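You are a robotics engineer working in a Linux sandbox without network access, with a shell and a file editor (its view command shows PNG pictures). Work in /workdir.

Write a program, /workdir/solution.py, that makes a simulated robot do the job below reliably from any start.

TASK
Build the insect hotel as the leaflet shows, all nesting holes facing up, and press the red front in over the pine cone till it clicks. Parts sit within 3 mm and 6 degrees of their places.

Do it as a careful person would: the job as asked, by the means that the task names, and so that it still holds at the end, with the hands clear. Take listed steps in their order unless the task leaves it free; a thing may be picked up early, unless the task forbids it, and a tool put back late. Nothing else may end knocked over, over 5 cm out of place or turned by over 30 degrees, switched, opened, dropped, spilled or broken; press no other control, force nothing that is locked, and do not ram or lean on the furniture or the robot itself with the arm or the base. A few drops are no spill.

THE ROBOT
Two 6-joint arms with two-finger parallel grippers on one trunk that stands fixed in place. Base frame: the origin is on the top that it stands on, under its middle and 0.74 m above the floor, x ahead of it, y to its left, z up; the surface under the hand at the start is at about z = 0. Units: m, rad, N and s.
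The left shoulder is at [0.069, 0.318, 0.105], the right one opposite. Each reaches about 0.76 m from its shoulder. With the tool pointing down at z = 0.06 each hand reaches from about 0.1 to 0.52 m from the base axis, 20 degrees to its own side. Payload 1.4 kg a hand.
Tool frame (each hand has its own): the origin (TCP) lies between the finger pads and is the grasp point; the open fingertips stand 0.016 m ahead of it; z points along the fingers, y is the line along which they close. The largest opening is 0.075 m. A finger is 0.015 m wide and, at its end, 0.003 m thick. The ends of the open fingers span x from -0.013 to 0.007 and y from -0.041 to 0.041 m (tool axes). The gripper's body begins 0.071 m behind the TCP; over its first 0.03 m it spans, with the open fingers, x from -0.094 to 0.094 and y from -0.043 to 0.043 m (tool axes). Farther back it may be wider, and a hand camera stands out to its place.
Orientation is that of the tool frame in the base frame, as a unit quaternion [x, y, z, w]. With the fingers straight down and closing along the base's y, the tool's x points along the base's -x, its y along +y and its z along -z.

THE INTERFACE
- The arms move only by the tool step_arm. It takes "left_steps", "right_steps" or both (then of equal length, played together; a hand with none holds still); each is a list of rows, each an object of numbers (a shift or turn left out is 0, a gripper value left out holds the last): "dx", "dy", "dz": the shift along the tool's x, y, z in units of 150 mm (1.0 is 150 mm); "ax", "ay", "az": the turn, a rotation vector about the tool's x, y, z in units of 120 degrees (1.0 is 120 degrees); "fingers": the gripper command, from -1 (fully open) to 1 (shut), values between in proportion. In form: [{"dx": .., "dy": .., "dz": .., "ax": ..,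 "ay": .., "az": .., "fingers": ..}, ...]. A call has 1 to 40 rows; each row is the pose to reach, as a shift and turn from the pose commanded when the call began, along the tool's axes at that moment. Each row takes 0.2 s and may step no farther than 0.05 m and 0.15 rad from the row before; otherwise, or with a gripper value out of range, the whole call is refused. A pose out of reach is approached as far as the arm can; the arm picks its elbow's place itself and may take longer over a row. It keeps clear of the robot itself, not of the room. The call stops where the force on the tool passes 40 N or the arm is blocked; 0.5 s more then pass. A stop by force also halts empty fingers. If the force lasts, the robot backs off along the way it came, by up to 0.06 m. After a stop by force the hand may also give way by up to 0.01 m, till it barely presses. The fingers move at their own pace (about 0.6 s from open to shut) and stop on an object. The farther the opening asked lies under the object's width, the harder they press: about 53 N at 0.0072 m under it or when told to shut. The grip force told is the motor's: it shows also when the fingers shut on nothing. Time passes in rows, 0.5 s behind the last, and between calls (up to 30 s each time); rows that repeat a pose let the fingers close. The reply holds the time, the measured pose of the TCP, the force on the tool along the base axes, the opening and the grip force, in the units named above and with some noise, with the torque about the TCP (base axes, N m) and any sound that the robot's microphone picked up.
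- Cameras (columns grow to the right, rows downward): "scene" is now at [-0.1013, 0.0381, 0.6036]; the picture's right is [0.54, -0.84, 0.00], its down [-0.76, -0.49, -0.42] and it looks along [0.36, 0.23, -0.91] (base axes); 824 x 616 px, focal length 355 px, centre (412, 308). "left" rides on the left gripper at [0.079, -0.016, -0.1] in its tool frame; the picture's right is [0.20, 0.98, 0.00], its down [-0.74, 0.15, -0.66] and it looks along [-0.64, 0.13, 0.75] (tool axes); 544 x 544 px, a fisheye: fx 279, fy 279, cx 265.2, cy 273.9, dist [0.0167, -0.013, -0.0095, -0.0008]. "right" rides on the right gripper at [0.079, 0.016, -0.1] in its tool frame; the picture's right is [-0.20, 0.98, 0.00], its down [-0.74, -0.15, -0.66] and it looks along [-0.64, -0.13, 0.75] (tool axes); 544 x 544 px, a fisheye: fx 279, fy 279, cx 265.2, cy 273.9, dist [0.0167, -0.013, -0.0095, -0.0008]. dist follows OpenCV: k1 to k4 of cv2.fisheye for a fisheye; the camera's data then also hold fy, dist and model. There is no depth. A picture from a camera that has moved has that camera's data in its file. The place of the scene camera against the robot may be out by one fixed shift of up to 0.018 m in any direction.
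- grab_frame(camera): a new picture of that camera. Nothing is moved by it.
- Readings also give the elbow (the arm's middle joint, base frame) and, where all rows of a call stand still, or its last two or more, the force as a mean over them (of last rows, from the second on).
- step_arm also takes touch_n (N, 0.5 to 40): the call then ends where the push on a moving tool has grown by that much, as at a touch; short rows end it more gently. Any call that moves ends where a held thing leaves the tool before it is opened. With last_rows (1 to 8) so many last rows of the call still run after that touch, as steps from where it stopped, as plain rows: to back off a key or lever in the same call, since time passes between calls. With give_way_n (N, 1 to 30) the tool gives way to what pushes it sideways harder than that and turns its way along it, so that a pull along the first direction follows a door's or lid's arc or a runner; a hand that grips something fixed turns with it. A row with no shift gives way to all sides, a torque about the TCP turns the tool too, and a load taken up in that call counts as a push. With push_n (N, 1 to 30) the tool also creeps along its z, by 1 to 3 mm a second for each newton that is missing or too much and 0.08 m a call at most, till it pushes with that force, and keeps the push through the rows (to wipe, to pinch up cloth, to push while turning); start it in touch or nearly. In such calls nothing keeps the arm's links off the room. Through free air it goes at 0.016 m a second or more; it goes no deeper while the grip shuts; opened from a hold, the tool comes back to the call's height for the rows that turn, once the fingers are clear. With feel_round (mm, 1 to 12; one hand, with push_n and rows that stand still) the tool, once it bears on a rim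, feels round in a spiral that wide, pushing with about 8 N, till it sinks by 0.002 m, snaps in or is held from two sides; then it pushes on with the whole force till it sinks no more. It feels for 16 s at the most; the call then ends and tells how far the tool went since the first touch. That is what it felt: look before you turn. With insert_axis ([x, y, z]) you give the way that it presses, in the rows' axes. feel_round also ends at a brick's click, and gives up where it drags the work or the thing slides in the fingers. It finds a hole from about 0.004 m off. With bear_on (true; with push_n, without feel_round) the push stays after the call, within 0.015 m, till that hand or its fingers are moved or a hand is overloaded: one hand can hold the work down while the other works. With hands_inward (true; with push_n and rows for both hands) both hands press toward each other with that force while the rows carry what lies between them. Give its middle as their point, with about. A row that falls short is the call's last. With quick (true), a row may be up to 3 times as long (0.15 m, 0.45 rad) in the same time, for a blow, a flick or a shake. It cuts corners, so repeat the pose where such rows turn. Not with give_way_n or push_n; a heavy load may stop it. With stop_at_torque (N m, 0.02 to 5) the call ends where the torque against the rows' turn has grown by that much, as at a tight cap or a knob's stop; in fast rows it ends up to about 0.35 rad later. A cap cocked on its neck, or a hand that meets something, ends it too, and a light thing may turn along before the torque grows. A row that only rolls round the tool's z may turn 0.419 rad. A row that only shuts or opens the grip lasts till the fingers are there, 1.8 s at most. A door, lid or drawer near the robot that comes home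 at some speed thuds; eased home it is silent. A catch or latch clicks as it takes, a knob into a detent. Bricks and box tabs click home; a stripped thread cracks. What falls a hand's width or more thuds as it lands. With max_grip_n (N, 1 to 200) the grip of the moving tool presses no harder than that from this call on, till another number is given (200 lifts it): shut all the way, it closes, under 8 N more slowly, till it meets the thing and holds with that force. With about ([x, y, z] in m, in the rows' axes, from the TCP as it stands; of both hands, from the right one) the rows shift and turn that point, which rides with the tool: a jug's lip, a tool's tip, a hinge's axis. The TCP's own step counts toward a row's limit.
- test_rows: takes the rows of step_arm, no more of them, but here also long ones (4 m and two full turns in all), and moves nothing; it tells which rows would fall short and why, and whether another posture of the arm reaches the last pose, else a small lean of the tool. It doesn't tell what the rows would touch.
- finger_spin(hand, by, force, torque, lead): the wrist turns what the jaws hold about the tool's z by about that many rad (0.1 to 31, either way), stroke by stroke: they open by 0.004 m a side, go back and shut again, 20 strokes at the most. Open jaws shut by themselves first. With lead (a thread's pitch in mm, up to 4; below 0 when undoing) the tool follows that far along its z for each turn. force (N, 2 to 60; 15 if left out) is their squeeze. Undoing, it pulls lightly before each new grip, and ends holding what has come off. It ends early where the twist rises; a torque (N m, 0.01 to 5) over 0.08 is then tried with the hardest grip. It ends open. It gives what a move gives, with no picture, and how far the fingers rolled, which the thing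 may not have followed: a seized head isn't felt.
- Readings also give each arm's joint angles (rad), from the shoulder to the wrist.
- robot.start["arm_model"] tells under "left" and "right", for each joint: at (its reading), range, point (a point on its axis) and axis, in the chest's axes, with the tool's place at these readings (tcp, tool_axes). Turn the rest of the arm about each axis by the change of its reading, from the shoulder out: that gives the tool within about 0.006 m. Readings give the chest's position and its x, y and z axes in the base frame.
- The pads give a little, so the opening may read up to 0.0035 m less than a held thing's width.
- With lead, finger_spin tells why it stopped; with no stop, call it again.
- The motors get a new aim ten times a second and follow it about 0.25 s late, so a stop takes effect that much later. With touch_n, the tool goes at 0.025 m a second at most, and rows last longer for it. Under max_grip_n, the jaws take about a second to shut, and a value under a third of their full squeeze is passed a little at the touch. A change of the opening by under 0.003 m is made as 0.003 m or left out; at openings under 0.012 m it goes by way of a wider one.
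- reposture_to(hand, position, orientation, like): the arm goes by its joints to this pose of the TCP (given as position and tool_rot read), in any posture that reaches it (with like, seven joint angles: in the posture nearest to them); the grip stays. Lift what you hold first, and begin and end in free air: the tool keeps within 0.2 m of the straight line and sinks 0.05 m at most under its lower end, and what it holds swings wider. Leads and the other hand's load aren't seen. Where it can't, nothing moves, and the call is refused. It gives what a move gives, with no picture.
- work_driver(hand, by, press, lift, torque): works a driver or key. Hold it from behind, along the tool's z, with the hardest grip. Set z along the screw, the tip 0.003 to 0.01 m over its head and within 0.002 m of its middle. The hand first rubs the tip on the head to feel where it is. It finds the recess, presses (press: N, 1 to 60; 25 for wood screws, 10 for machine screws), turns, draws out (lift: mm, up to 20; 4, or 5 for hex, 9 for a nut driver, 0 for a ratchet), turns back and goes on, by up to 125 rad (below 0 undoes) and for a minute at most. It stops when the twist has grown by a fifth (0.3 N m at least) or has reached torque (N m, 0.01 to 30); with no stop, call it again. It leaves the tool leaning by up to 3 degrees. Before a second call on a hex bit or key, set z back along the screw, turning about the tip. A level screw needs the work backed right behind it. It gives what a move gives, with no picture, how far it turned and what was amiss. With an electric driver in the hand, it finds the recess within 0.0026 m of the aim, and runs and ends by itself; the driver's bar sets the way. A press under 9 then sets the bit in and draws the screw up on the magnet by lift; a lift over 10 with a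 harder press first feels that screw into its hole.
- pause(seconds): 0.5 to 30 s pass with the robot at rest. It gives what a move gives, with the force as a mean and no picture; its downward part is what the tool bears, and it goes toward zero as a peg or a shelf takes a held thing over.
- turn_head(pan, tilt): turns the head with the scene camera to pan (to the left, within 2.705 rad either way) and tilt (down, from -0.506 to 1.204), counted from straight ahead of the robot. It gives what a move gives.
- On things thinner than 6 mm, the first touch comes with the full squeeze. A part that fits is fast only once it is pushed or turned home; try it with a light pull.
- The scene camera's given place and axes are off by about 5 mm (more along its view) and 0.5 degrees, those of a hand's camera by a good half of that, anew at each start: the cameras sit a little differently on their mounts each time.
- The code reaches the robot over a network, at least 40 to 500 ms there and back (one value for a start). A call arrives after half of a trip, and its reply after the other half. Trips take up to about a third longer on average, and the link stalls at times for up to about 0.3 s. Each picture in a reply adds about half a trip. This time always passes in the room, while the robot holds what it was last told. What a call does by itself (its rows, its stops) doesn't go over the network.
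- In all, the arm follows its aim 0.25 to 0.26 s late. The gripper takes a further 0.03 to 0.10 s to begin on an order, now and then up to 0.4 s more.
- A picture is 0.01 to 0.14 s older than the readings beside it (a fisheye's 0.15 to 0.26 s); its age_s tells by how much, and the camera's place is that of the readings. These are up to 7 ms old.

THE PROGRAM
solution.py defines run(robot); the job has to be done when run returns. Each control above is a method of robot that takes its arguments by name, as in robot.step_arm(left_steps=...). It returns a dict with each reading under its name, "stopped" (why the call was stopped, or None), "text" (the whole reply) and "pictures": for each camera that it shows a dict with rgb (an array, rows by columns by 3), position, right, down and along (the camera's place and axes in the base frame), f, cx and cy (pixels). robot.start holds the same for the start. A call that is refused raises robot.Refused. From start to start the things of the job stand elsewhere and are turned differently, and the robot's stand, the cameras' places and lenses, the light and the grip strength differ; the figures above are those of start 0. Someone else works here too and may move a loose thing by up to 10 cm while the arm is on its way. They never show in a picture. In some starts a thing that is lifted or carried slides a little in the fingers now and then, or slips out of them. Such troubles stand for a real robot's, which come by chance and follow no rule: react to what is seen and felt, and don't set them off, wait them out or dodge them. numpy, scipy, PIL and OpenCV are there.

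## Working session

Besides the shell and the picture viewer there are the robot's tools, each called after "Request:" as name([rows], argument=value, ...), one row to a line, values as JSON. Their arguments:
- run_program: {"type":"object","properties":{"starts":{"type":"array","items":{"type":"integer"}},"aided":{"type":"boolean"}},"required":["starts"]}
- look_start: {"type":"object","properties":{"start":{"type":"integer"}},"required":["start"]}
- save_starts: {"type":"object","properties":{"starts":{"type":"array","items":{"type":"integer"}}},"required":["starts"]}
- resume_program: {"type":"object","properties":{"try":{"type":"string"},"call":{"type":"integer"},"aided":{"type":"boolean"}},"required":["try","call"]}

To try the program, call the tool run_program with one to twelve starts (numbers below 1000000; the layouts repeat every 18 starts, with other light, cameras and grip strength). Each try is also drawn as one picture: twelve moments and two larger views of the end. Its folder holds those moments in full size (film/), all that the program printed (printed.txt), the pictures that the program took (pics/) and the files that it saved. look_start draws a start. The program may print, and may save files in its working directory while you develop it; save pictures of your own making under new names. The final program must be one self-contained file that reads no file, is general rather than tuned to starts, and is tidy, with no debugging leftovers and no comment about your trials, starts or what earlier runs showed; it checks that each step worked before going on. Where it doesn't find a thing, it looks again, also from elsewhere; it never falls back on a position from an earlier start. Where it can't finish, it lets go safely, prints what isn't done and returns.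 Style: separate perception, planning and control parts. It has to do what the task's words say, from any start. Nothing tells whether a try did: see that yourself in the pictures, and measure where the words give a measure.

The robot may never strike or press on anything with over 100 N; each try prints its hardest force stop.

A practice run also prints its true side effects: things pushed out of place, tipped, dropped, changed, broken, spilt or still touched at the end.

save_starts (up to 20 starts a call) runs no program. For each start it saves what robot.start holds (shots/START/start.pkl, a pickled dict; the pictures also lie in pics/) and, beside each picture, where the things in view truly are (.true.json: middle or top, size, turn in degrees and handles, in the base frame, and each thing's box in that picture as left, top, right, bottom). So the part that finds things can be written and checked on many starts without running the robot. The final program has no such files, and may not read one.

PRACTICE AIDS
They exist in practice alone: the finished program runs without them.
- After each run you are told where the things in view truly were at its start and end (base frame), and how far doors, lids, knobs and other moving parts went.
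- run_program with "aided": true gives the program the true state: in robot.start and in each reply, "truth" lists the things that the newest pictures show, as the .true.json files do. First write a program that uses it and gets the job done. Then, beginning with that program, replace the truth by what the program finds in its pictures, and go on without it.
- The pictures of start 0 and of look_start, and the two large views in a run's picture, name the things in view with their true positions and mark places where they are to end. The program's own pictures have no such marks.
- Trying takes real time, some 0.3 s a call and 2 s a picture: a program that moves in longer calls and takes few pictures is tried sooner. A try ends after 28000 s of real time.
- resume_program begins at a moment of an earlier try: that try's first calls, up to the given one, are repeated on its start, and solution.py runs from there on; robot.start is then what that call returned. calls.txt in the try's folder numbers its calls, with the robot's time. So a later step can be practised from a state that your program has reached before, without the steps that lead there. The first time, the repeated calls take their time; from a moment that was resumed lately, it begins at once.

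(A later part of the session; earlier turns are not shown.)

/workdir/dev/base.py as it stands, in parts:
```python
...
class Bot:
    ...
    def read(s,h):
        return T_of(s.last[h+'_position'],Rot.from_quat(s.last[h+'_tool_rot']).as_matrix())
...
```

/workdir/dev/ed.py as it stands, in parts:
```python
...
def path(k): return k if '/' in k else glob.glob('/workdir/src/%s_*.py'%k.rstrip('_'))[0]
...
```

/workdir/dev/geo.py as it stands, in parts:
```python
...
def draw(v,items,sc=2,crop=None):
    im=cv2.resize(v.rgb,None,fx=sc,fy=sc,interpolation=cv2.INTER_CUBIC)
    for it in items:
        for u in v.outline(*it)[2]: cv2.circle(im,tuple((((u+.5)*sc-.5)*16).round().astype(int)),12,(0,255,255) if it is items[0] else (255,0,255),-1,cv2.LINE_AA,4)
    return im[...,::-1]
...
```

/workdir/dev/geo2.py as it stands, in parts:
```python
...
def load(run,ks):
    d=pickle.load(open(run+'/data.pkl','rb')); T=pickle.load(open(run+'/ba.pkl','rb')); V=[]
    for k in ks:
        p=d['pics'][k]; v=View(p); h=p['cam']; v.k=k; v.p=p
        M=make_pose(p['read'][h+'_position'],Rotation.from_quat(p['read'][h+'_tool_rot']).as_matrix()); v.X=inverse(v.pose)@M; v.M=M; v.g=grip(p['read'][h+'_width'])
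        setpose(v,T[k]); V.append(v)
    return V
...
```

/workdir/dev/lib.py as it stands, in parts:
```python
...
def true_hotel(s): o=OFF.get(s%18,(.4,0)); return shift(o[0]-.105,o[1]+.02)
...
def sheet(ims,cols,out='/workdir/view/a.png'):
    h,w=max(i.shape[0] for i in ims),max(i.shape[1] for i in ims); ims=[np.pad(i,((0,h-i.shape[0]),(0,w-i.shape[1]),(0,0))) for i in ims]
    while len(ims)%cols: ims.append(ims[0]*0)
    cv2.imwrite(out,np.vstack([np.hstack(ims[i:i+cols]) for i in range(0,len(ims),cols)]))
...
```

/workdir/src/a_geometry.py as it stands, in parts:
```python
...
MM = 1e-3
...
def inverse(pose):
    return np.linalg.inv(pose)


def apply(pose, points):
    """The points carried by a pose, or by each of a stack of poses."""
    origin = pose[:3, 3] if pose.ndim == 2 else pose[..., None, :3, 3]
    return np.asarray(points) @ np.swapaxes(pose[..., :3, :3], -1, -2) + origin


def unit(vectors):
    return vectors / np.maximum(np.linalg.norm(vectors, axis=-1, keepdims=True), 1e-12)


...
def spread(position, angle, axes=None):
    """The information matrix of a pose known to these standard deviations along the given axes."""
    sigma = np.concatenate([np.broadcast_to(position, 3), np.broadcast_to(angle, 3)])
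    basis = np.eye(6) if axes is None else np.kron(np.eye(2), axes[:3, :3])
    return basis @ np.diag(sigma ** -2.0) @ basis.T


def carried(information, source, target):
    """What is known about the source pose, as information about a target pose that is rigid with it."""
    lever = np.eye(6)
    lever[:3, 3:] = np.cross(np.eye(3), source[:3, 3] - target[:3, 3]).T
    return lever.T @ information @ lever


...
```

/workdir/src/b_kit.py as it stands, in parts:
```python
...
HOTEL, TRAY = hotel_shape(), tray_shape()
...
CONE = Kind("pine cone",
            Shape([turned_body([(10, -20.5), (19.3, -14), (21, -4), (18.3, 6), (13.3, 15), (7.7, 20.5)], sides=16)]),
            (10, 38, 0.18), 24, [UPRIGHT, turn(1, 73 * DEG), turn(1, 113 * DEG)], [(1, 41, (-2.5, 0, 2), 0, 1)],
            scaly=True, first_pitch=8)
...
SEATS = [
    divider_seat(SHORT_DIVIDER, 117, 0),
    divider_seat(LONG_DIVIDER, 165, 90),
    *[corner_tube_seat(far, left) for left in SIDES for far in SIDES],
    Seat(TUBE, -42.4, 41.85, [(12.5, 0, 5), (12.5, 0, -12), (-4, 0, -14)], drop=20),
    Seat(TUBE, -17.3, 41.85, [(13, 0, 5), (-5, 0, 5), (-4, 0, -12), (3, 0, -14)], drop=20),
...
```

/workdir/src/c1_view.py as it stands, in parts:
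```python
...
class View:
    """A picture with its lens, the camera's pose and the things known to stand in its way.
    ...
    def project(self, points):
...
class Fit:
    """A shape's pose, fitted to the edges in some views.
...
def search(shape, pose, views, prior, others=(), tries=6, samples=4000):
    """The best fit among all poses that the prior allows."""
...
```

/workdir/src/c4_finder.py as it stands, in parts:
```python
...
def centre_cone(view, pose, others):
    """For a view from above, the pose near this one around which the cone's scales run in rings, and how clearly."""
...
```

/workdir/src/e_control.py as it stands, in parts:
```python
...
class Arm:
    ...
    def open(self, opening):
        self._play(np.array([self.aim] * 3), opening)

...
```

View /workdir/view/a.png

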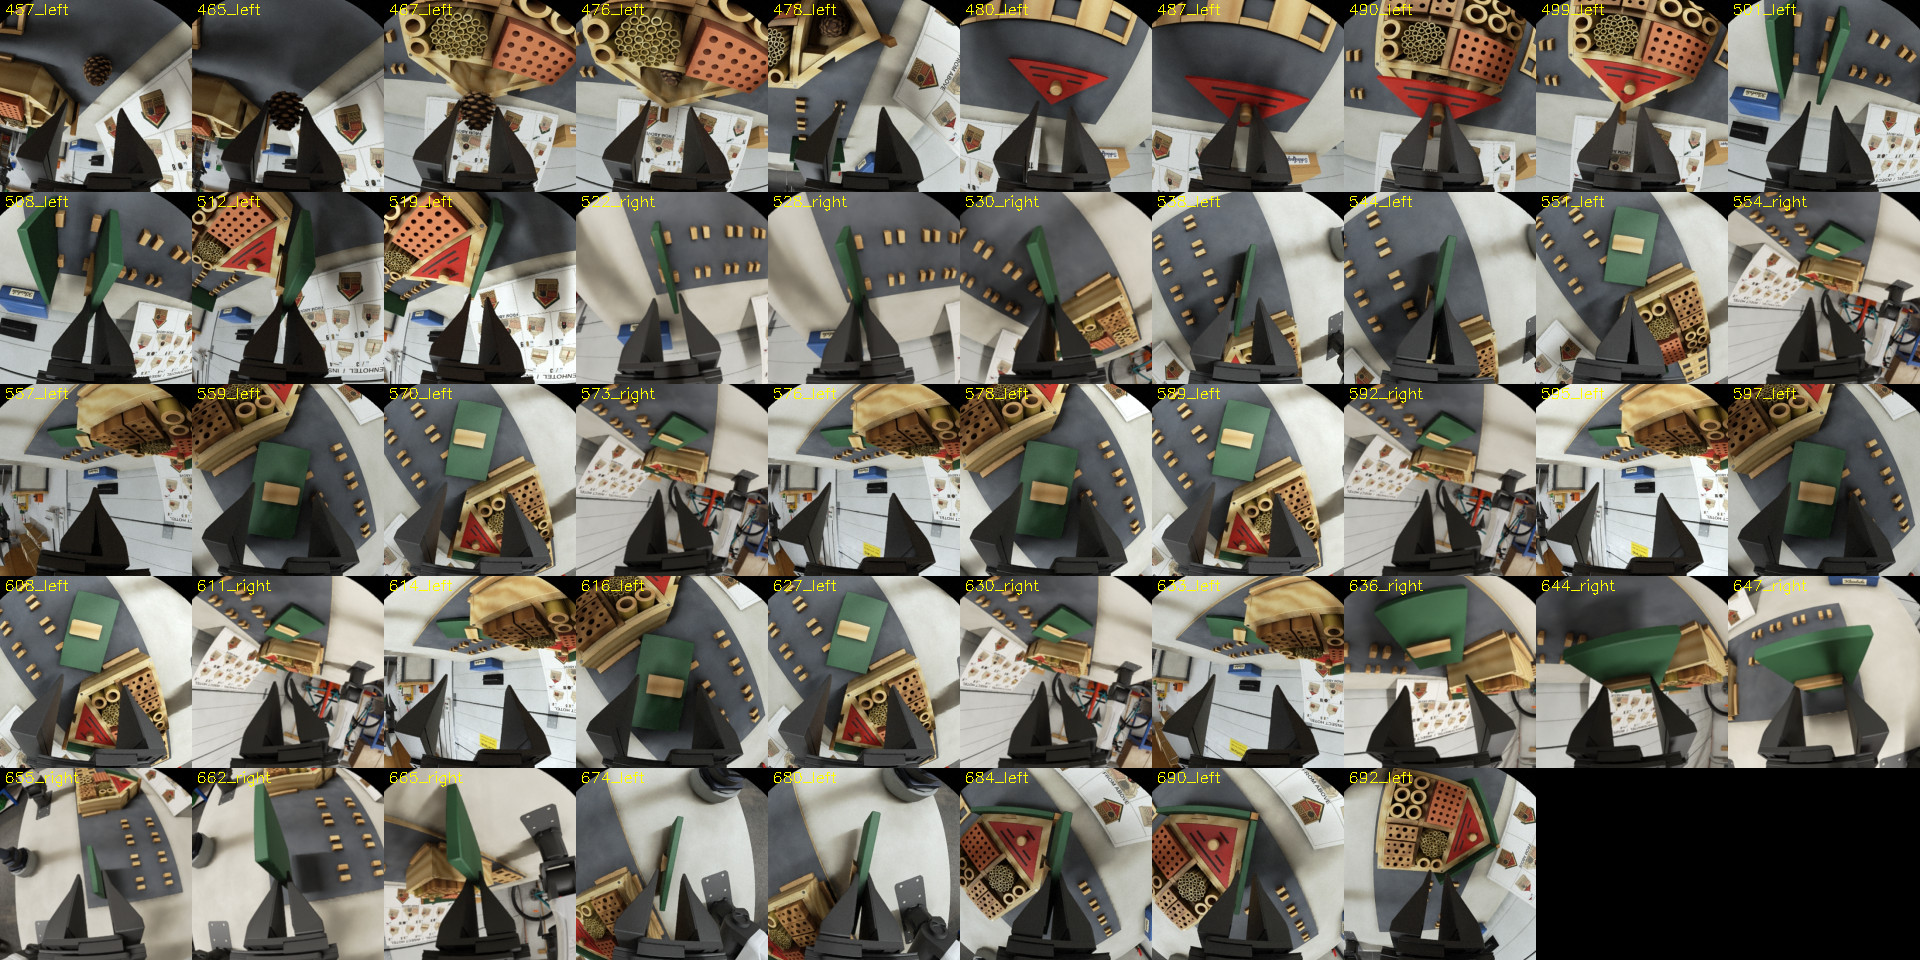

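```bash
cd /workdir; sed -n '/def look_down_on_cone/,/def misplaced_parts/p' src/f1_workshop.py | grep -v '# dev$'; sed -n '/^def centre_cone/,/^[a-z]/p' src/c4_finder.py; sed -n '/def sits_well/,/^$/p' src/c3_scene.py; sed -n '/^class View/,/def /p;/def __init__(self, picture/,/^$/p' src/c1_view.py; sed -n '/def look_at_hotel/,/^$/p' src/f1_workshop.py; sed -n '/def _prepared/,/^$/p;/def hand_view/,/^$/p' src/f1_workshop.py
```

```text
    def look_down_on_cone(self, thing):
        """The pose of the cone in its pocket, or None if it isn't there. If it shows no rings, it counts as lying."""
        views, scales = [], []

        def steepness(eyes):
            sights = eyes - thing.position
            repeats = sum(np.linalg.norm(eyes - view.eye, axis=1) < 0.04 for view in views)
            return 8 * unit(sights)[:, 2] - 2 * np.linalg.norm(sights, axis=1) - 0.3 * repeats

        for _ in range(3):
            views += self.look_at(thing.position, steepness, (0.15, 0.24), BEFORE_THE_FINGERS)
            for view in self.placed_by_the_hotel(views[-1:]):
                others = self.scene.shapes(thing)
                pose, clearness = centre_cone(view, thing.pose, others)
                scales.append(looks_scaly(tints_within(CONE, pose, [view], others)).sum() / len(CONE.inside))
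                if clearness > 0.13 and scales[-1] > 0.5:
                    return pose
        return None if scales and max(scales) < 0.25 else thing.pose @ CONE.rests[1]

    def misplaced_parts(self):
def centre_cone(view, pose, others):
    """For a view from above, the pose near this one around which the cone's scales run in rings, and how clearly."""
    angles, radii = (values.ravel() for values in np.meshgrid(np.arange(36) * 10 * DEG, [3.1] * 4 + list(range(4, 16))))
    outward = np.column_stack([np.cos(angles), np.sin(angles), 0 * angles])
    heights = np.interp(radii, (7.7, 13.3, 18.3), (20.5, 15, 6))
    rings = apply(pose, MM * (radii[:, None] * outward + np.outer(heights, [0, 0, 1])))
    tangents, shown = np.cross([0, 0, 1], outward) @ pose[:3, :3].T, view.shows(rings, others)
    if shown.mean() < 0.5:
        return pose, 0.0
    x, y = unit(view.project(rings + MM * tangents) - view.project(rings))[shown].T
    shifts = grid((-9 * MM, 9 * MM), (-20 * MM, 20 * MM), 0.3 * MM)
    edges = sample(view.edge_map(0.7), view.project(shifts[:, None] + rings[shown]))
    scores = np.sum(edges * np.column_stack([y * y - x * x, -2 * x * y]), axis=2).mean(axis=1)
    return shift(*shifts[scores.argmax()]) @ pose, scores.max()


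class Finder:
    def sits_well(self, thing, pose):
        """Whether a part in this pose would be in its seat."""
        error = inverse(self.hotel @ thing.seat.pose) @ pose
        is_upright = error[2, 2] > np.cos(8 * DEG)
        return np.linalg.norm(error[:2, 3]) < thing.seat.slack and error[2, 3] < 4 * MM and is_upright

class View:
    """A picture with its lens, the camera's pose and the things known to stand in its way.

    A hand's view also keeps the arm's `angles`, the `certainty` of its pose and, once measured, its pose `in_hotel`.
    """

    def __init__(self, picture):
    def __init__(self, picture):
        axes = np.array([picture["right"], picture["down"], picture["along"]], float).T
        self.pose = make_pose(picture["position"], Rotation.from_matrix(axes).as_matrix())
        self.rgb = np.asarray(picture["rgb"], np.uint8)
        self.focal = np.array([picture["f"], picture.get("fy", picture["f"])], float)
        self.centre = np.array([picture["cx"], picture["cy"]], float)
        self.fisheye = np.array(picture["dist"], float) if picture.get("model") == "fisheye" else None
        self.blockers = []
        self.angles = self.certainty = self.in_hotel = None
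        self.white = np.full(3, 180.0)

    def look_at_hotel(self, view):
        """The hotel's pose as a hand finds it from where it is. It is loose in its jig, so the scene follows it."""
        hotel, others = self.scene.hotel, self.scene.shapes()[1:]
        doubt = np.linalg.inv(carried(view.certainty, view.pose, hotel))
        slide = np.diag([2 * MM, MM, 0, 0, 0, 0.01]) ** 2
        fit = Fit(HOTEL, hotel, [view], np.linalg.inv(doubt + slide), 6, others)
        if fit.support < 0.6:
            fit = search(HOTEL, hotel, [view], np.linalg.inv(doubt + 25 * slide), others)
        log("hotel", fit.support, fit.count, difference(fit.pose, self.scene.jig) * 1e3, view.n)  # dev
        if fit.support < 0.4:
            raise Mishap("the hotel isn't where it was")
        self.scene.move_hotel(level_pose(*fit.pose[:2, 3], 0, yaw_of(fit.pose)))
        return fit.pose

    def hand_view(self, arm):
        view = View(arm.picture())
        view.angles = arm.angles
        view.pose, view.certainty = arm.model.camera(view.angles), arm.model.certainty(view.angles)
        return self._prepared(view, arm.hand)

    def _prepared(self, view, camera):
        view.blockers = [blocker for arm in self.arms for blocker in arm_blockers(arm, camera)]
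        points = apply(self.scene.jig, grid((-0.2, 0.2), (-0.55, 0.55), 0.015))
        colours = table_colours(view, points[self.scene.off_the_mat(points) > 0.025])
        colours = self.table_colours[camera] = np.vstack([colours, self.table_colours.get(camera, view.white)])[:2000]
        view.white = white_of(colours)
        keep_view(view, camera)  # dev
        return view
```

```bash
cd /workdir; cat > dev/conemeas.py <<'EOF'
exec(open('/workdir/dev/final.py').read().split('ims=[]')[0])
# conemeas.py RUN : cone position from each top view
def view_of(f):
    j=json.load(open(f[:-4]+'.json')); j['rgb']=cv2.imread(f)[...,::-1].copy(); return View(j)
seat=[s for s in SEATS if s.kind is CONE][0]; print('slack',seat.slack, seat.pose[:3,3])
ims=[]
for d in sorted(sum([glob.glob('/workdir/runs/%s_start*'%r) for r in sys.argv[1:]],[]),key=lambda d:int(d.split('start')[-1])):
    s=int(d.split('start')[-1]); H=true_hotel(s); fs=sorted([f for f in glob.glob(d+'/pics/*.png') if 'scene' not in f],key=lambda f:int(os.path.basename(f).split('_')[0]))
    g=apply(H,[.085,0,.07])
    for f in fs[len(fs)//2:]:
        j=json.load(open(f[:-4]+'.json')); z=unit(g-np.array(j['position']))
        if -z[2]<.96 or z@np.array(j['along'])<.4: continue
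        v=view_of(f); others=[(t.kind.shape,H@t.pose) for t in SEATS[:16] if t.kind is not CONE]
        fit=search(HOTEL,H,[v],carried(spread(4*MM,.05),v.pose,H),[],tries=12)
        others=[(t.kind.shape,fit.pose@t.pose) for t in SEATS[:15]]
        fit=Fit(HOTEL,fit.pose,[v],carried(spread(4*MM,.02),v.pose,H),4,others)
        p,c=centre_cone(v,fit.pose@seat.pose,[(HOTEL,fit.pose)])
        print(s,os.path.basename(f),'hotel %.2f'%fit.support,'clear %.2f'%c,(inverse(fit.pose@seat.pose)@p)[:2,3]*1e3,flush=True)
        if s==163:
            im=draw(v,[(HOTEL,fit.pose)],4,.7); u=v.project(apply(fit.pose@seat.pose,[[0,0,.0205]]))[0]*4+1.5; w=v.project(apply(p,[[0,0,.0205]]))[0]*4+1.5
            cv2.drawMarker(im,tuple(u.astype(int)),(0,255,0),0,14); cv2.drawMarker(im,tuple(w.astype(int)),(0,0,255),1,14)
            x,y=u.astype(int); ims.append(im[max(y-350,0):y+450,max(x-400,0):x+500])
if ims: sheet(ims,2)
EOF
python dev/conemeas.py 043 042
```

```text
slack 0.003 [0.1  0.   0.04]
150 610_right.png hotel 0.85 clear 0.21 [2.1  0.13]
151 467_left.png hotel 0.85 clear 0.19 [-0.61 -1.09]
151 541_left.png hotel 0.80 clear 0.25 [-0.56  4.  ]
151 547_left.png hotel 0.60 clear 0.22 [-0.87  2.81]
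152 514_left.png hotel 0.88 clear 0.26 [ 1.77 -0.86]
153 494_left.png hotel 0.83 clear 0.19 [-1.21 -1.69]
154 372_left.png hotel 0.83 clear 0.12 [ -0.09 -13.11]
154 447_left.png hotel 0.88 clear 0.07 [  6.02 -17.33]
154 478_right.png hotel 0.87 clear 0.26 [-0.32 -1.09]
155 613_left.png hotel 0.88 clear 0.02 [  8.21 -16.51]
155 660_left.png hotel 0.85 clear 0.26 [ 1.16 -0.86]
156 503_left.png hotel 0.86 clear 0.21 [ 0.04 -1.1 ]
157 321_left.png hotel 0.77 clear 0.05 [-10.04 -19.43]
157 329_left.png hotel 0.81 clear 0.03 [  8.12 -13.66]
157 409_left.png hotel 0.86 clear 0.15 [-0.09 -1.7 ]
157 481_left.png hotel 0.78 clear 0.21 [-1.22  4.68]
157 487_left.png hotel 0.57 clear 0.20 [-1.07  2.26]
158 385_left.png hotel 0.87 clear 0.02 [ 7.7  20.39]
158 418_right.png hotel 0.86 clear 0.23 [ 0.31 -1.7 ]
159 546_left.png hotel 0.88 clear 0.28 [-0.28 -1.11]
160 421_left.png hotel 0.75 clear 0.08 [ 4.66 -6.8 ]
160 556_right.png hotel 0.86 clear 0.18 [-0.89 -0.25]
161 450_left.png hotel 0.83 clear 0.21 [ 1.53 -0.74]
162 430_left.png hotel 0.87 clear 0.19 [ 0.3 -0.2]
162 499_left.png hotel 0.71 clear 0.23 [0.27 3.4 ]
162 505_left.png hotel 0.60 clear 0.23 [-0.32  1.9 ]
163 478_left.png hotel 0.88 clear 0.21 [ 3.91 -1.06]
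163 684_left.png hotel 0.80 clear 0.24 [-0.36  3.39]
163 690_left.png hotel 0.63 clear 0.24 [-1.21  0.68]
164 410_right.png hotel 0.84 clear 0.27 [-1.8  -1.09]
165 429_left.png hotel 0.89 clear 0.25 [ 0.59 -0.52]
166 411_left.png hotel 0.80 clear 0.06 [ -2.68 -20.  ]
166 567_left.png hotel 0.74 clear 0.07 [ -1.14 -13.1 ]
166 598_left.png hotel 0.87 clear 0.25 [-1.52 -1.98]
167 584_left.png hotel 0.86 clear 0.26 [ 0.31 -0.8 ]
168 500_right.png hotel 0.84 clear 0.28 [-0.3 -0.2]
169 356_left.png hotel 0.86 clear 0.05 [  8.67 -15.38]
169 542_left.png hotel 0.86 clear 0.23 [ 1.48 -0.83]
169 618_left.png hotel 0.83 clear 0.23 [-0.53  2.81]
169 624_left.png hotel 0.65 clear 0.21 [-0.24  2.21]
```

View /workdir/view/a.png

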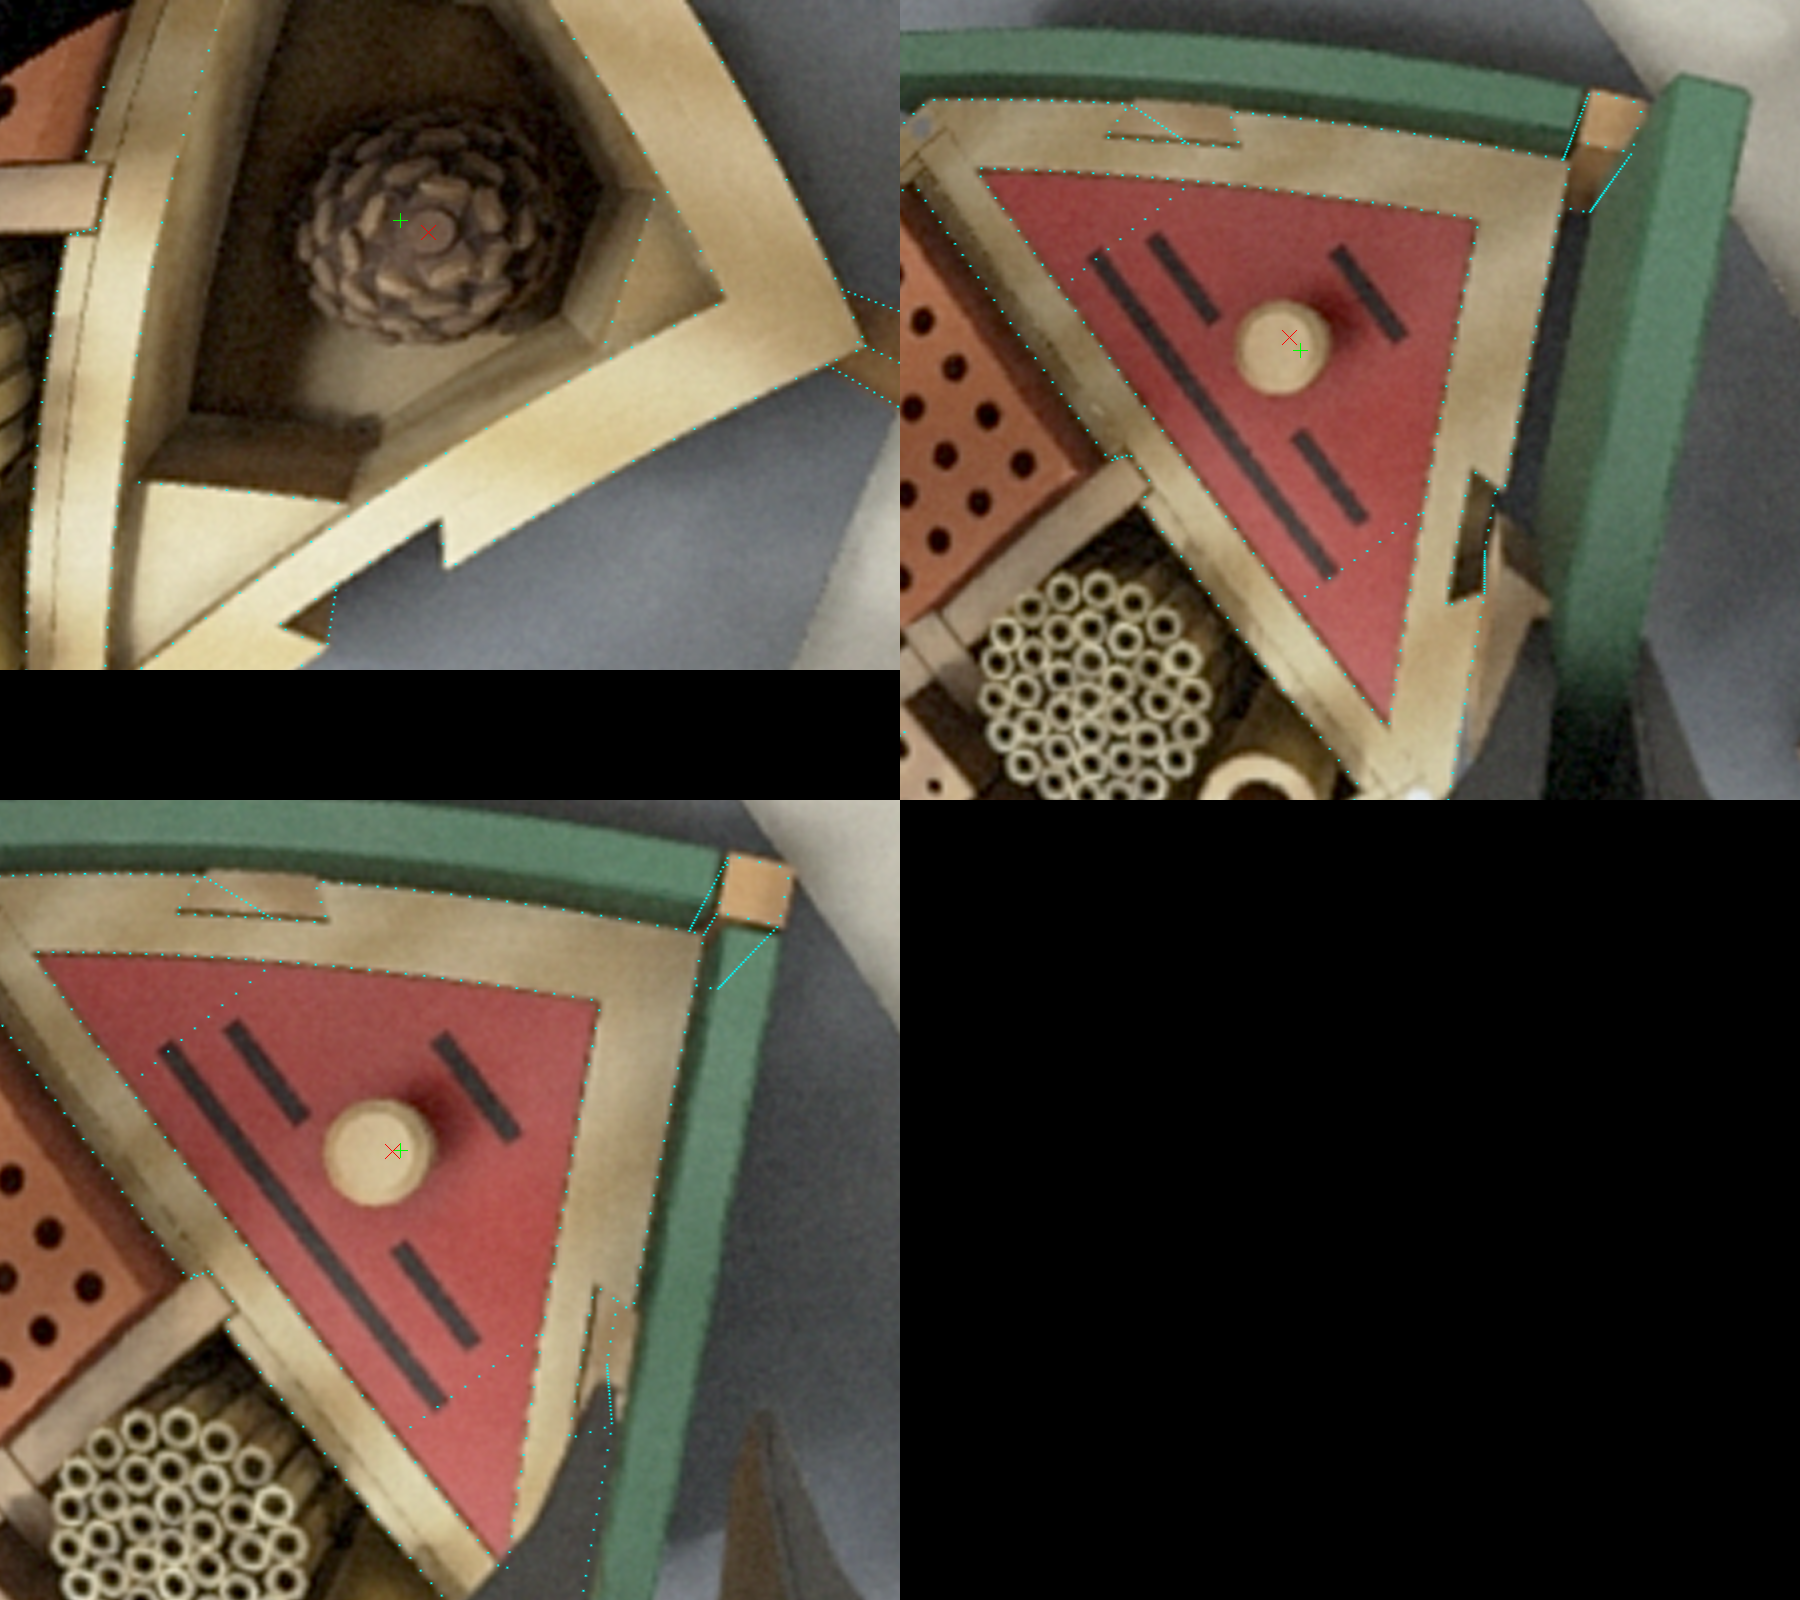

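```bash
cd /workdir
for r in 038 039 040 041; do for d in runs/${r}_start*; do echo "== $d"; grep -E "GAUGE|stood|CONE" $d/log.txt | cut -c1-190 | tail -4; done; done 2>&1 | grep -v "^== runs/038" | tail -120; grep -n "CONE\b" src/b_kit.py | cut -c1-200; grep -n "ROOM_FOR\|CONE_RADIUS\|GABLE_BASE" src/b_kit.py
```

```text
 114  557 CONE 0.218 1 [-1.79 -0.82] TRUE-believed [-3.8 -0.8 0.5] tilt 0 [] 40
  97  477 GAUGE -0.836 <85.7 1.4 65.4 yaw-15.4 lean-1.0,-0.0> [1.9, 0.0, -0.6]
 102  484   stood [-0.7 -0.0 1.4 3.6 -3.0 4.4] [91.1 0.0 41.2] [0.0, 0.2, 0.8]
 109  496 CONE 0.243 1 [0.00 -0.80] TRUE-believed [0.35 -0.75 0.50] tilt 0 [] 36
== runs/039_start250
 118  535 GAUGE 2.32 pinch [96.0 0.0 42.5] [2.5, 0.2, 0.5]
 137  580 GAUGE 0.758 pinch [93.5 0.0 44.1] [1.6, -0.8, -0.8]
 140  587   stood [0.50 -0.27 -0.35 1.75 0.31 -0.37] [94.0 -0.3 42.3] [-0.2, 0.4, 0.3]
 148  606 CONE 0.245 0.967 [-0.90 -0.50] TRUE-believed [0.67 -2.47 0.50] tilt 0 [] 46
== runs/039_start251
  80  256 GAUGE 0.517 pinch [94.5 0.0 41.2] [2.1, -0.6, 0.3]
  99  308 GAUGE -1.2 pinch [92.3 0.0 43.5] [1.0, -0.9, -0.3]
 102  314   stood [0.2 -0.0 0.1 -2.4 -1.8 -3.8] [92.5 -0.1 42.1] [0.4, -0.5, 0.5]
 109  329 CONE 0.262 0.967 [-0.00 -0.20] TRUE-believed [0.15 -0.80 0.50] tilt 0 [] 34
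== runs/039_start252
 132  512 GAUGE -1.25 pinch [92.6 0.0 42.4] [1.3, -0.8, -0.4]
 137  521   stood [1.0 0.3 2.5 -0.2 -7.2 0.3] [93.7 0.3 43.3] [0.5, -0.1, 1.4]
 144  532 CONE 0.123 1 [1.50 -0.20] TRUE-believed [1.41 -0.89 0.50] tilt 0 [] 43
 146  537 CONE 0.151 0.967 [1.20 -0.20] TRUE-believed [0.61 -0.57 0.50] tilt 0 [] 44
== runs/039_start253
  98  417 GAUGE -0.172 pinch [93.0 0.0 40.7] [2.3, -0.9, 0.7]
 112  457 GAUGE -0.723 pinch [92.9 -0.0 42.2] [0.7, 0.0, 0.5]
 117  465   stood [0.16 -0.43 0.72 -2.68 2.79 3.19] [93.0 -0.4 41.4] [0.0, 0.2, 0.5]
 124  479 CONE 0.251 0.967 [0.60 0.40] TRUE-believed [0.85 -1.11 0.50] tilt 0 [] 40
== runs/039_start254
 151  571 GAUGE -0.528 pinch [92.3 0.0 41.6] [2.0, 0.0, -0.2]
 168  614 GAUGE -0.353 pinch [93.5 -0.0 44.1] [0.8, -0.1, -0.7]
 173  621   stood [1.14 -0.52 2.33 2.82 1.04 -0.90] [94.6 -0.5 44.9] [-0.9, -0.3, -0.1]
 180  634 CONE 0.286 0.967 [1.50 -1.40] TRUE-believed [1.32 -1.97 0.50] tilt 0 [] 55
== runs/039_start255
  85  334 GAUGE -0.938 pinch [93.0 -0.0 39.0] [1.5, 0.4, -0.1]
 103  385 GAUGE -0.231 pinch [93.1 0.0 43.2] [1.6, -1.0, 0.5]
 106  391   stood [0.5 -0.0 1.2 -4.7 -2.0 -5.8] [93.6 -0.1 42.9] [0.2, -0.2, 0.9]
 113  404 CONE 0.289 1 [0.30 -0.20] TRUE-believed [0.16 -1.34 0.50] tilt 0 [] 34
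== runs/039_start256
  79  335 GAUGE -0.198 pinch [93.0 0.0 39.9] [1.4, -0.3, 0.2]
== runs/039_start257
 120  456 GAUGE 1.92 pinch [95.5 0.0 39.5] [1.8, -0.8, -0.5]
 138  503 GAUGE 0.372 pinch [92.6 -0.0 43.3] [2.4, -1.2, 0.7]
 141  510   stood [0.25 0.83 0.04 -0.73 -1.89 -0.56] [92.9 0.8 41.9] [-0.3, 0.5, -0.7]
 148  522 CONE 0.284 1 [0.60 -0.21] TRUE-believed [0.83 0.40 0.50] tilt 0 [] 44
== runs/039_start259
  91  471 GAUGE -0.0516 pinch [92.3 -0.0 40.2] [1.7, -0.6, -0.4]
 108  521 GAUGE -0.202 pinch [94.0 0.0 42.7] [2.9, 0.5, 0.5]
 110  527   stood [0.35 0.59 0.99 -0.61 -0.84 -2.00] [94.3 0.6 42.2] [0.3, -0.1, 1.3]
 117  539 CONE 0.18 1 [0.60 0.10] TRUE-believed [1.04 -0.07 0.50] tilt 0 [] 38
== runs/039_start276
== runs/040_start260
 116  488 GAUGE 0.376 pinch [94.0 0.0 41.0] [1.8, 0.3, -0.8]
 132  537 GAUGE 0.33 pinch [93.7 -0.0 43.1] [1.8, 0.5, -1.0]
 137  544   stood [1.6 -0.1 1.8 -1.8 -2.5 3.6] [95.3 -0.1 43.5] [-0.2, -0.2, 0.1]
 144  558 CONE 0.237 1 [0.60 -1.40] TRUE-believed [0.99 -1.18 0.50] tilt 0 [] 43
== runs/040_start261
  81  218 GAUGE -0.284 pinch [94.1 -0.0 40.5] [2.2, -0.7, 0.3]
 100  265 GAUGE -0.0655 pinch [93.6 -0.0 43.2] [1.1, -0.6, -0.4]
 105  272   stood [-1.0 -0.2 2.1 1.6 -1.3 3.6] [92.6 -0.2 43.8] [-0.7, -0.4, -0.5]
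 113  294 CONE 0.269 1 [0.30 0.70] TRUE-believed [1.52 0.29 0.50] tilt 0 [] 34
== runs/040_start262
== runs/040_start263
  86  356 GAUGE -0.177 pinch [93.0 -0.0 39.9] [1.3, -0.5, 0.0]
 104  408 GAUGE -0.479 pinch [92.8 -0.0 43.1] [1.2, 0.9, -0.2]
 107  414   stood [0.5 0.0 0.9 -4.0 -4.9 0.2] [93.3 -0.0 42.5] [-0.3, 0.2, 0.0]
 114  426 CONE 0.248 1 [1.20 0.40] TRUE-believed [0.64 -0.69 0.50] tilt 0 [] 34
== runs/040_start264
== runs/040_start265
 112  453 GAUGE 1.48 pinch [95.0 0.0 40.8] [2.6, -0.7, 0.7]
 128  497 GAUGE 0.801 pinch [94.2 0.0 42.8] [1.6, -0.3, 0.2]
 133  504   stood [1.00 -0.47 1.48 -2.57 -2.51 3.00] [95.2 -0.5 42.7] [-0.2, 0.2, 1.3]
 140  516 CONE 0.24 1 [1.80 0.38] TRUE-believed [1.27 0.46 0.50] tilt 0 [] 44
== runs/040_start266
== runs/040_start267
  77  395 GAUGE 0.00677 pinch [94.5 -0.0 41.1] [1.3, -0.6, 0.4]
  94  445 GAUGE 0.605 pinch [93.8 -0.0 43.2] [2.3, -0.4, 0.0]
  99  455   stood [0.02 -0.08 0.54 -1.71 -2.24 -0.31] [93.9 -0.1 42.3] [0.7, -0.8, 1.4]
 106  471 CONE 0.193 1 [0.60 0.10] TRUE-believed [1.69 0.47 0.50] tilt 0 [] 34
== runs/040_start268
== runs/040_start294
 372 1178 GAUGE 0.277 pinch [93.9 -0.0 43.1] [1.7, 0.4, 0.1]
 377 1186   stood [-0.5 1.2 1.3 0.9 -0.0 -3.8] [93.4 1.2 42.9] [-0.1, 0.6, -0.5]
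 384 1197 CONE 0.235 1 [-0.00 0.40] TRUE-believed [0.94 0.76 0.50] tilt 0 [] 138
== runs/041_start139
 493 1481 GAUGE 0.6 pinch [92.8 -0.0 39.5] [2.7, -0.2, 0.0]
 496 1488   stood [0.1 0.1 1.2 -4.9 1.9 -0.2] [92.9 0.1 39.1] [0.1, -0.5, 1.2]
 501 1502 CONE 0.265 1 [0.59 -0.81]  151
== runs/041_start140
 359 1101 GAUGE 0.873 pinch [95.1 -0.0 40.2] [2.5, -0.6, 0.3]
 364 1110   stood [1.1 -1.0 3.4 -8.4 -5.6 -0.5] [96.2 -1.1 42.1] [0.1, -0.1, 1.4]
 369 1123 CONE 0.213 1 [0.91 -2.00]  110
== runs/041_start141
 430 1234 GAUGE 1.84 pinch [95.0 0.0 44.1] [2.3, -0.6, 0.6]
 432 1242   stood [0.41 0.45 0.57 0.14 1.28 -0.98] [95.4 0.5 43.1] [0.7, -1.5, 0.3]
 437 1256 CONE 0.306 0.967 [0.60 0.10]  127
== runs/041_start142
 464 1390 GAUGE 0.385 pinch [92.1 0.0 38.6] [2.7, -0.4, 0.2]
 480 1436 GAUGE -0.383 pinch [93.1 0.0 41.2] [3.2, -1.1, -0.3]
 485 1445   stood [0.4 -0.1 0.8 -1.9 3.9 1.9] [93.4 -0.1 40.5] [-0.1, 0.1, -0.3]
 492 1463 CONE 0.21 1 [0.60 -0.80]  141
== runs/041_start143
 387 1147 GAUGE 0.96 pinch [94.7 -0.0 41.5] [2.4, -0.7, 0.0]
 391 1155   stood [0.3 -0.8 3.3 -2.2 -2.0 -1.4] [95.1 -0.9 43.2] [-0.4, -0.8, 2.6]
 396 1169 CONE 0.272 0.9 [-0.00 -0.20]  116
== runs/041_start145
 409 1235 GAUGE -1.22 pinch [92.8 -0.0 39.2] [2.6, 0.3, -0.7]
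 414 1245   stood [0.9 -0.2 3.1 -5.7 -3.6 -0.6] [93.7 -0.3 40.8] [-0.2, -0.8, 1.0]
 419 1257 CONE 0.29 1 [1.80 -1.40]  122
== runs/041_start146
 348 1052 GAUGE 1.7 pinch [95.7 -0.0 40.0] [1.7, -0.5, 0.2]
== runs/041_start147
 364 1082 GAUGE 0.723 pinch [95.5 0.0 40.3] [1.8, -0.9, -0.7]
 382 1127 GAUGE 0.761 pinch [94.2 0.0 43.3] [2.8, -0.7, -0.4]
 384 1133   stood [0.4 -0.1 0.9 -4.4 -6.6 3.1] [94.6 -0.1 42.7] [-0.7, -0.2, 1.5]
 391 1156 CONE 0.235 1 [0.00 -1.10]  114
== runs/041_start148
 391 1231 GAUGE 1.35 pinch [94.2 -0.0 39.9] [2.4, -1.0, 0.0]
 396 1241   stood [0.8 -0.4 2.7 -2.9 -4.5 3.8] [95.0 -0.4 41.2] [0.4, -0.2, 0.9]
 401 1257 CONE 0.201 0.867 [0.29 -1.70]  118
== runs/041_start149
 490 1515 GAUGE -0.00565 pinch [92.4 -0.0 39.2] [2.1, 0.0, -0.3]
 495 1525   stood [-0.3 -0.6 2.7 -5.1 -2.8 -2.3] [92.1 -0.6 40.4] [-0.1, 0.2, -0.2]
 502 1544 CONE 0.208 0.9 [0.00 -0.80]  144
200:CONE = Kind("pine cone",
215:KINDS = [FRONT, BOARD, BRICK, LONG_DIVIDER, SHORT_DIVIDER, BUNDLE, TUBE, BLOCK, CONE]
288:    Seat(CONE, 96, 0, [(0, 0, 5), (0, 0, -28)], slack=3, hand=turn(1, 152 * DEG)),
41:MAT_TOP, FLOOR, RIM, APEX, GABLE_BASE = 12, 20, 72, 158.1, 67
52:    walls, length, inner_apex = (FLOOR, RIM), (APEX - GABLE_BASE) * 2 ** 0.5, APEX - ROOF_WALL * 2 ** 0.5
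204:CONE_RADIUS, ROOM_FOR_FINGERS = 19.5 * MM, 93.8 * MM
```

```bash
cd /workdir; sed -n 196,206p src/b_kit.py; cat > /tmp/ih.py <<'EOF'
exec(open('/workdir/dev/final.py').read().split('ims=[]')[0])
TOP={150:610,151:467,152:514,153:494,154:478,155:660,156:503,157:409,158:418,159:546,160:556,161:450,162:430,163:478,164:410,165:429,166:598,167:584,168:500,169:542}
ims=[]
for s,n in TOP.items():
    d=glob.glob('/workdir/runs/04[23]_start%d'%s)[0]; fs=sorted([f for f in glob.glob(d+'/pics/*.png') if 'scene' not in f and int(os.path.basename(f).split('_')[0])<n],key=lambda f:int(os.path.basename(f).split('_')[0]))
    f=fs[-2]; im=cv2.imread(f)[180:330,190:350]; im=(255*np.clip(im/np.percentile(im[35:115,50:110],99.5),0,1)**.7).astype(np.uint8)
    o=cv2.resize(im,None,fx=2.4,fy=2.4,interpolation=cv2.INTER_CUBIC); cv2.putText(o,'%d %s'%(s,os.path.basename(f)),(4,16),0,.55,(0,0,255),1); ims.append(o)
sheet(ims,5)
EOF
python /tmp/ih.py; sed -n '/^4[2-4][0-9] /p' runs/043_start163/calls.txt | tr '\n' ';'
```

```text
                    [(11.6 * i, 11.6 * j, 34) for i in range(-1, 2) for j in range(-2, 3)]],
             lookalikes=turn(0, np.arange(4) * np.pi / 2), weight=3.2, squeeze=30)
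BUNDLE = Kind("reed bundle", Shape([turned_body([(23.5, -34), (23.5, 34)])]), (35, 58, 0.25), 24,
              [UPRIGHT, ON_ITS_SIDE], [(1, 47.5, (0, 0, 27), 0, 1), (1, 47.5, (0, 0, -15), 0.3, 1)], clarity=0.43)
CONE = Kind("pine cone",
            Shape([turned_body([(10, -20.5), (19.3, -14), (21, -4), (18.3, 6), (13.3, 15), (7.7, 20.5)], sides=16)]),
            (10, 38, 0.18), 24, [UPRIGHT, turn(1, 73 * DEG), turn(1, 113 * DEG)], [(1, 41, (-2.5, 0, 2), 0, 1)],
            scaly=True, first_pitch=8)
CONE_RADIUS, ROOM_FOR_FINGERS = 19.5 * MM, 93.8 * MM
SHORT_DIVIDER, LONG_DIVIDER = divider_kind("short divider", 117, 1), divider_kind("long divider", 165, -1)
FRONT = Kind("red front", front_shape(), (-16, 9, 0.4), 1, [UPRIGHT], [(1, 16, (0, 0, 15), 0, 12)])
420 1115.4 s step_arm;421 1118.2 s step_arm;422 1120.1 s step_arm;423 1120.2 s grab_frame;424 1126.2 s step_arm;425 1126.4 s grab_frame;426 1132.4 s step_arm;427 1135.4 s step_arm;428 1136.5 s step_arm;429 1137.5 s step_arm;430 1138.5 s step_arm;431 1140.6 s step_arm;432 1141.8 s step_arm;433 1145.2 s step_arm;434 1145.4 s grab_frame;435 1150.9 s step_arm;436 1151.0 s grab_frame;437 1157.5 s step_arm;438 1157.6 s grab_frame;439 1157.8 s grab_frame;440 1159.5 s step_arm;441 1160.6 s step_arm;442 1162.4 s step_arm;443 1165.2 s step_arm;444 1166.9 s step_arm;445 1167.1 s grab_frame;446 1174.1 s step_arm;447 1175.5 s step_arm;448 1175.7 s grab_frame;449 1177.7 s step_arm;
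```

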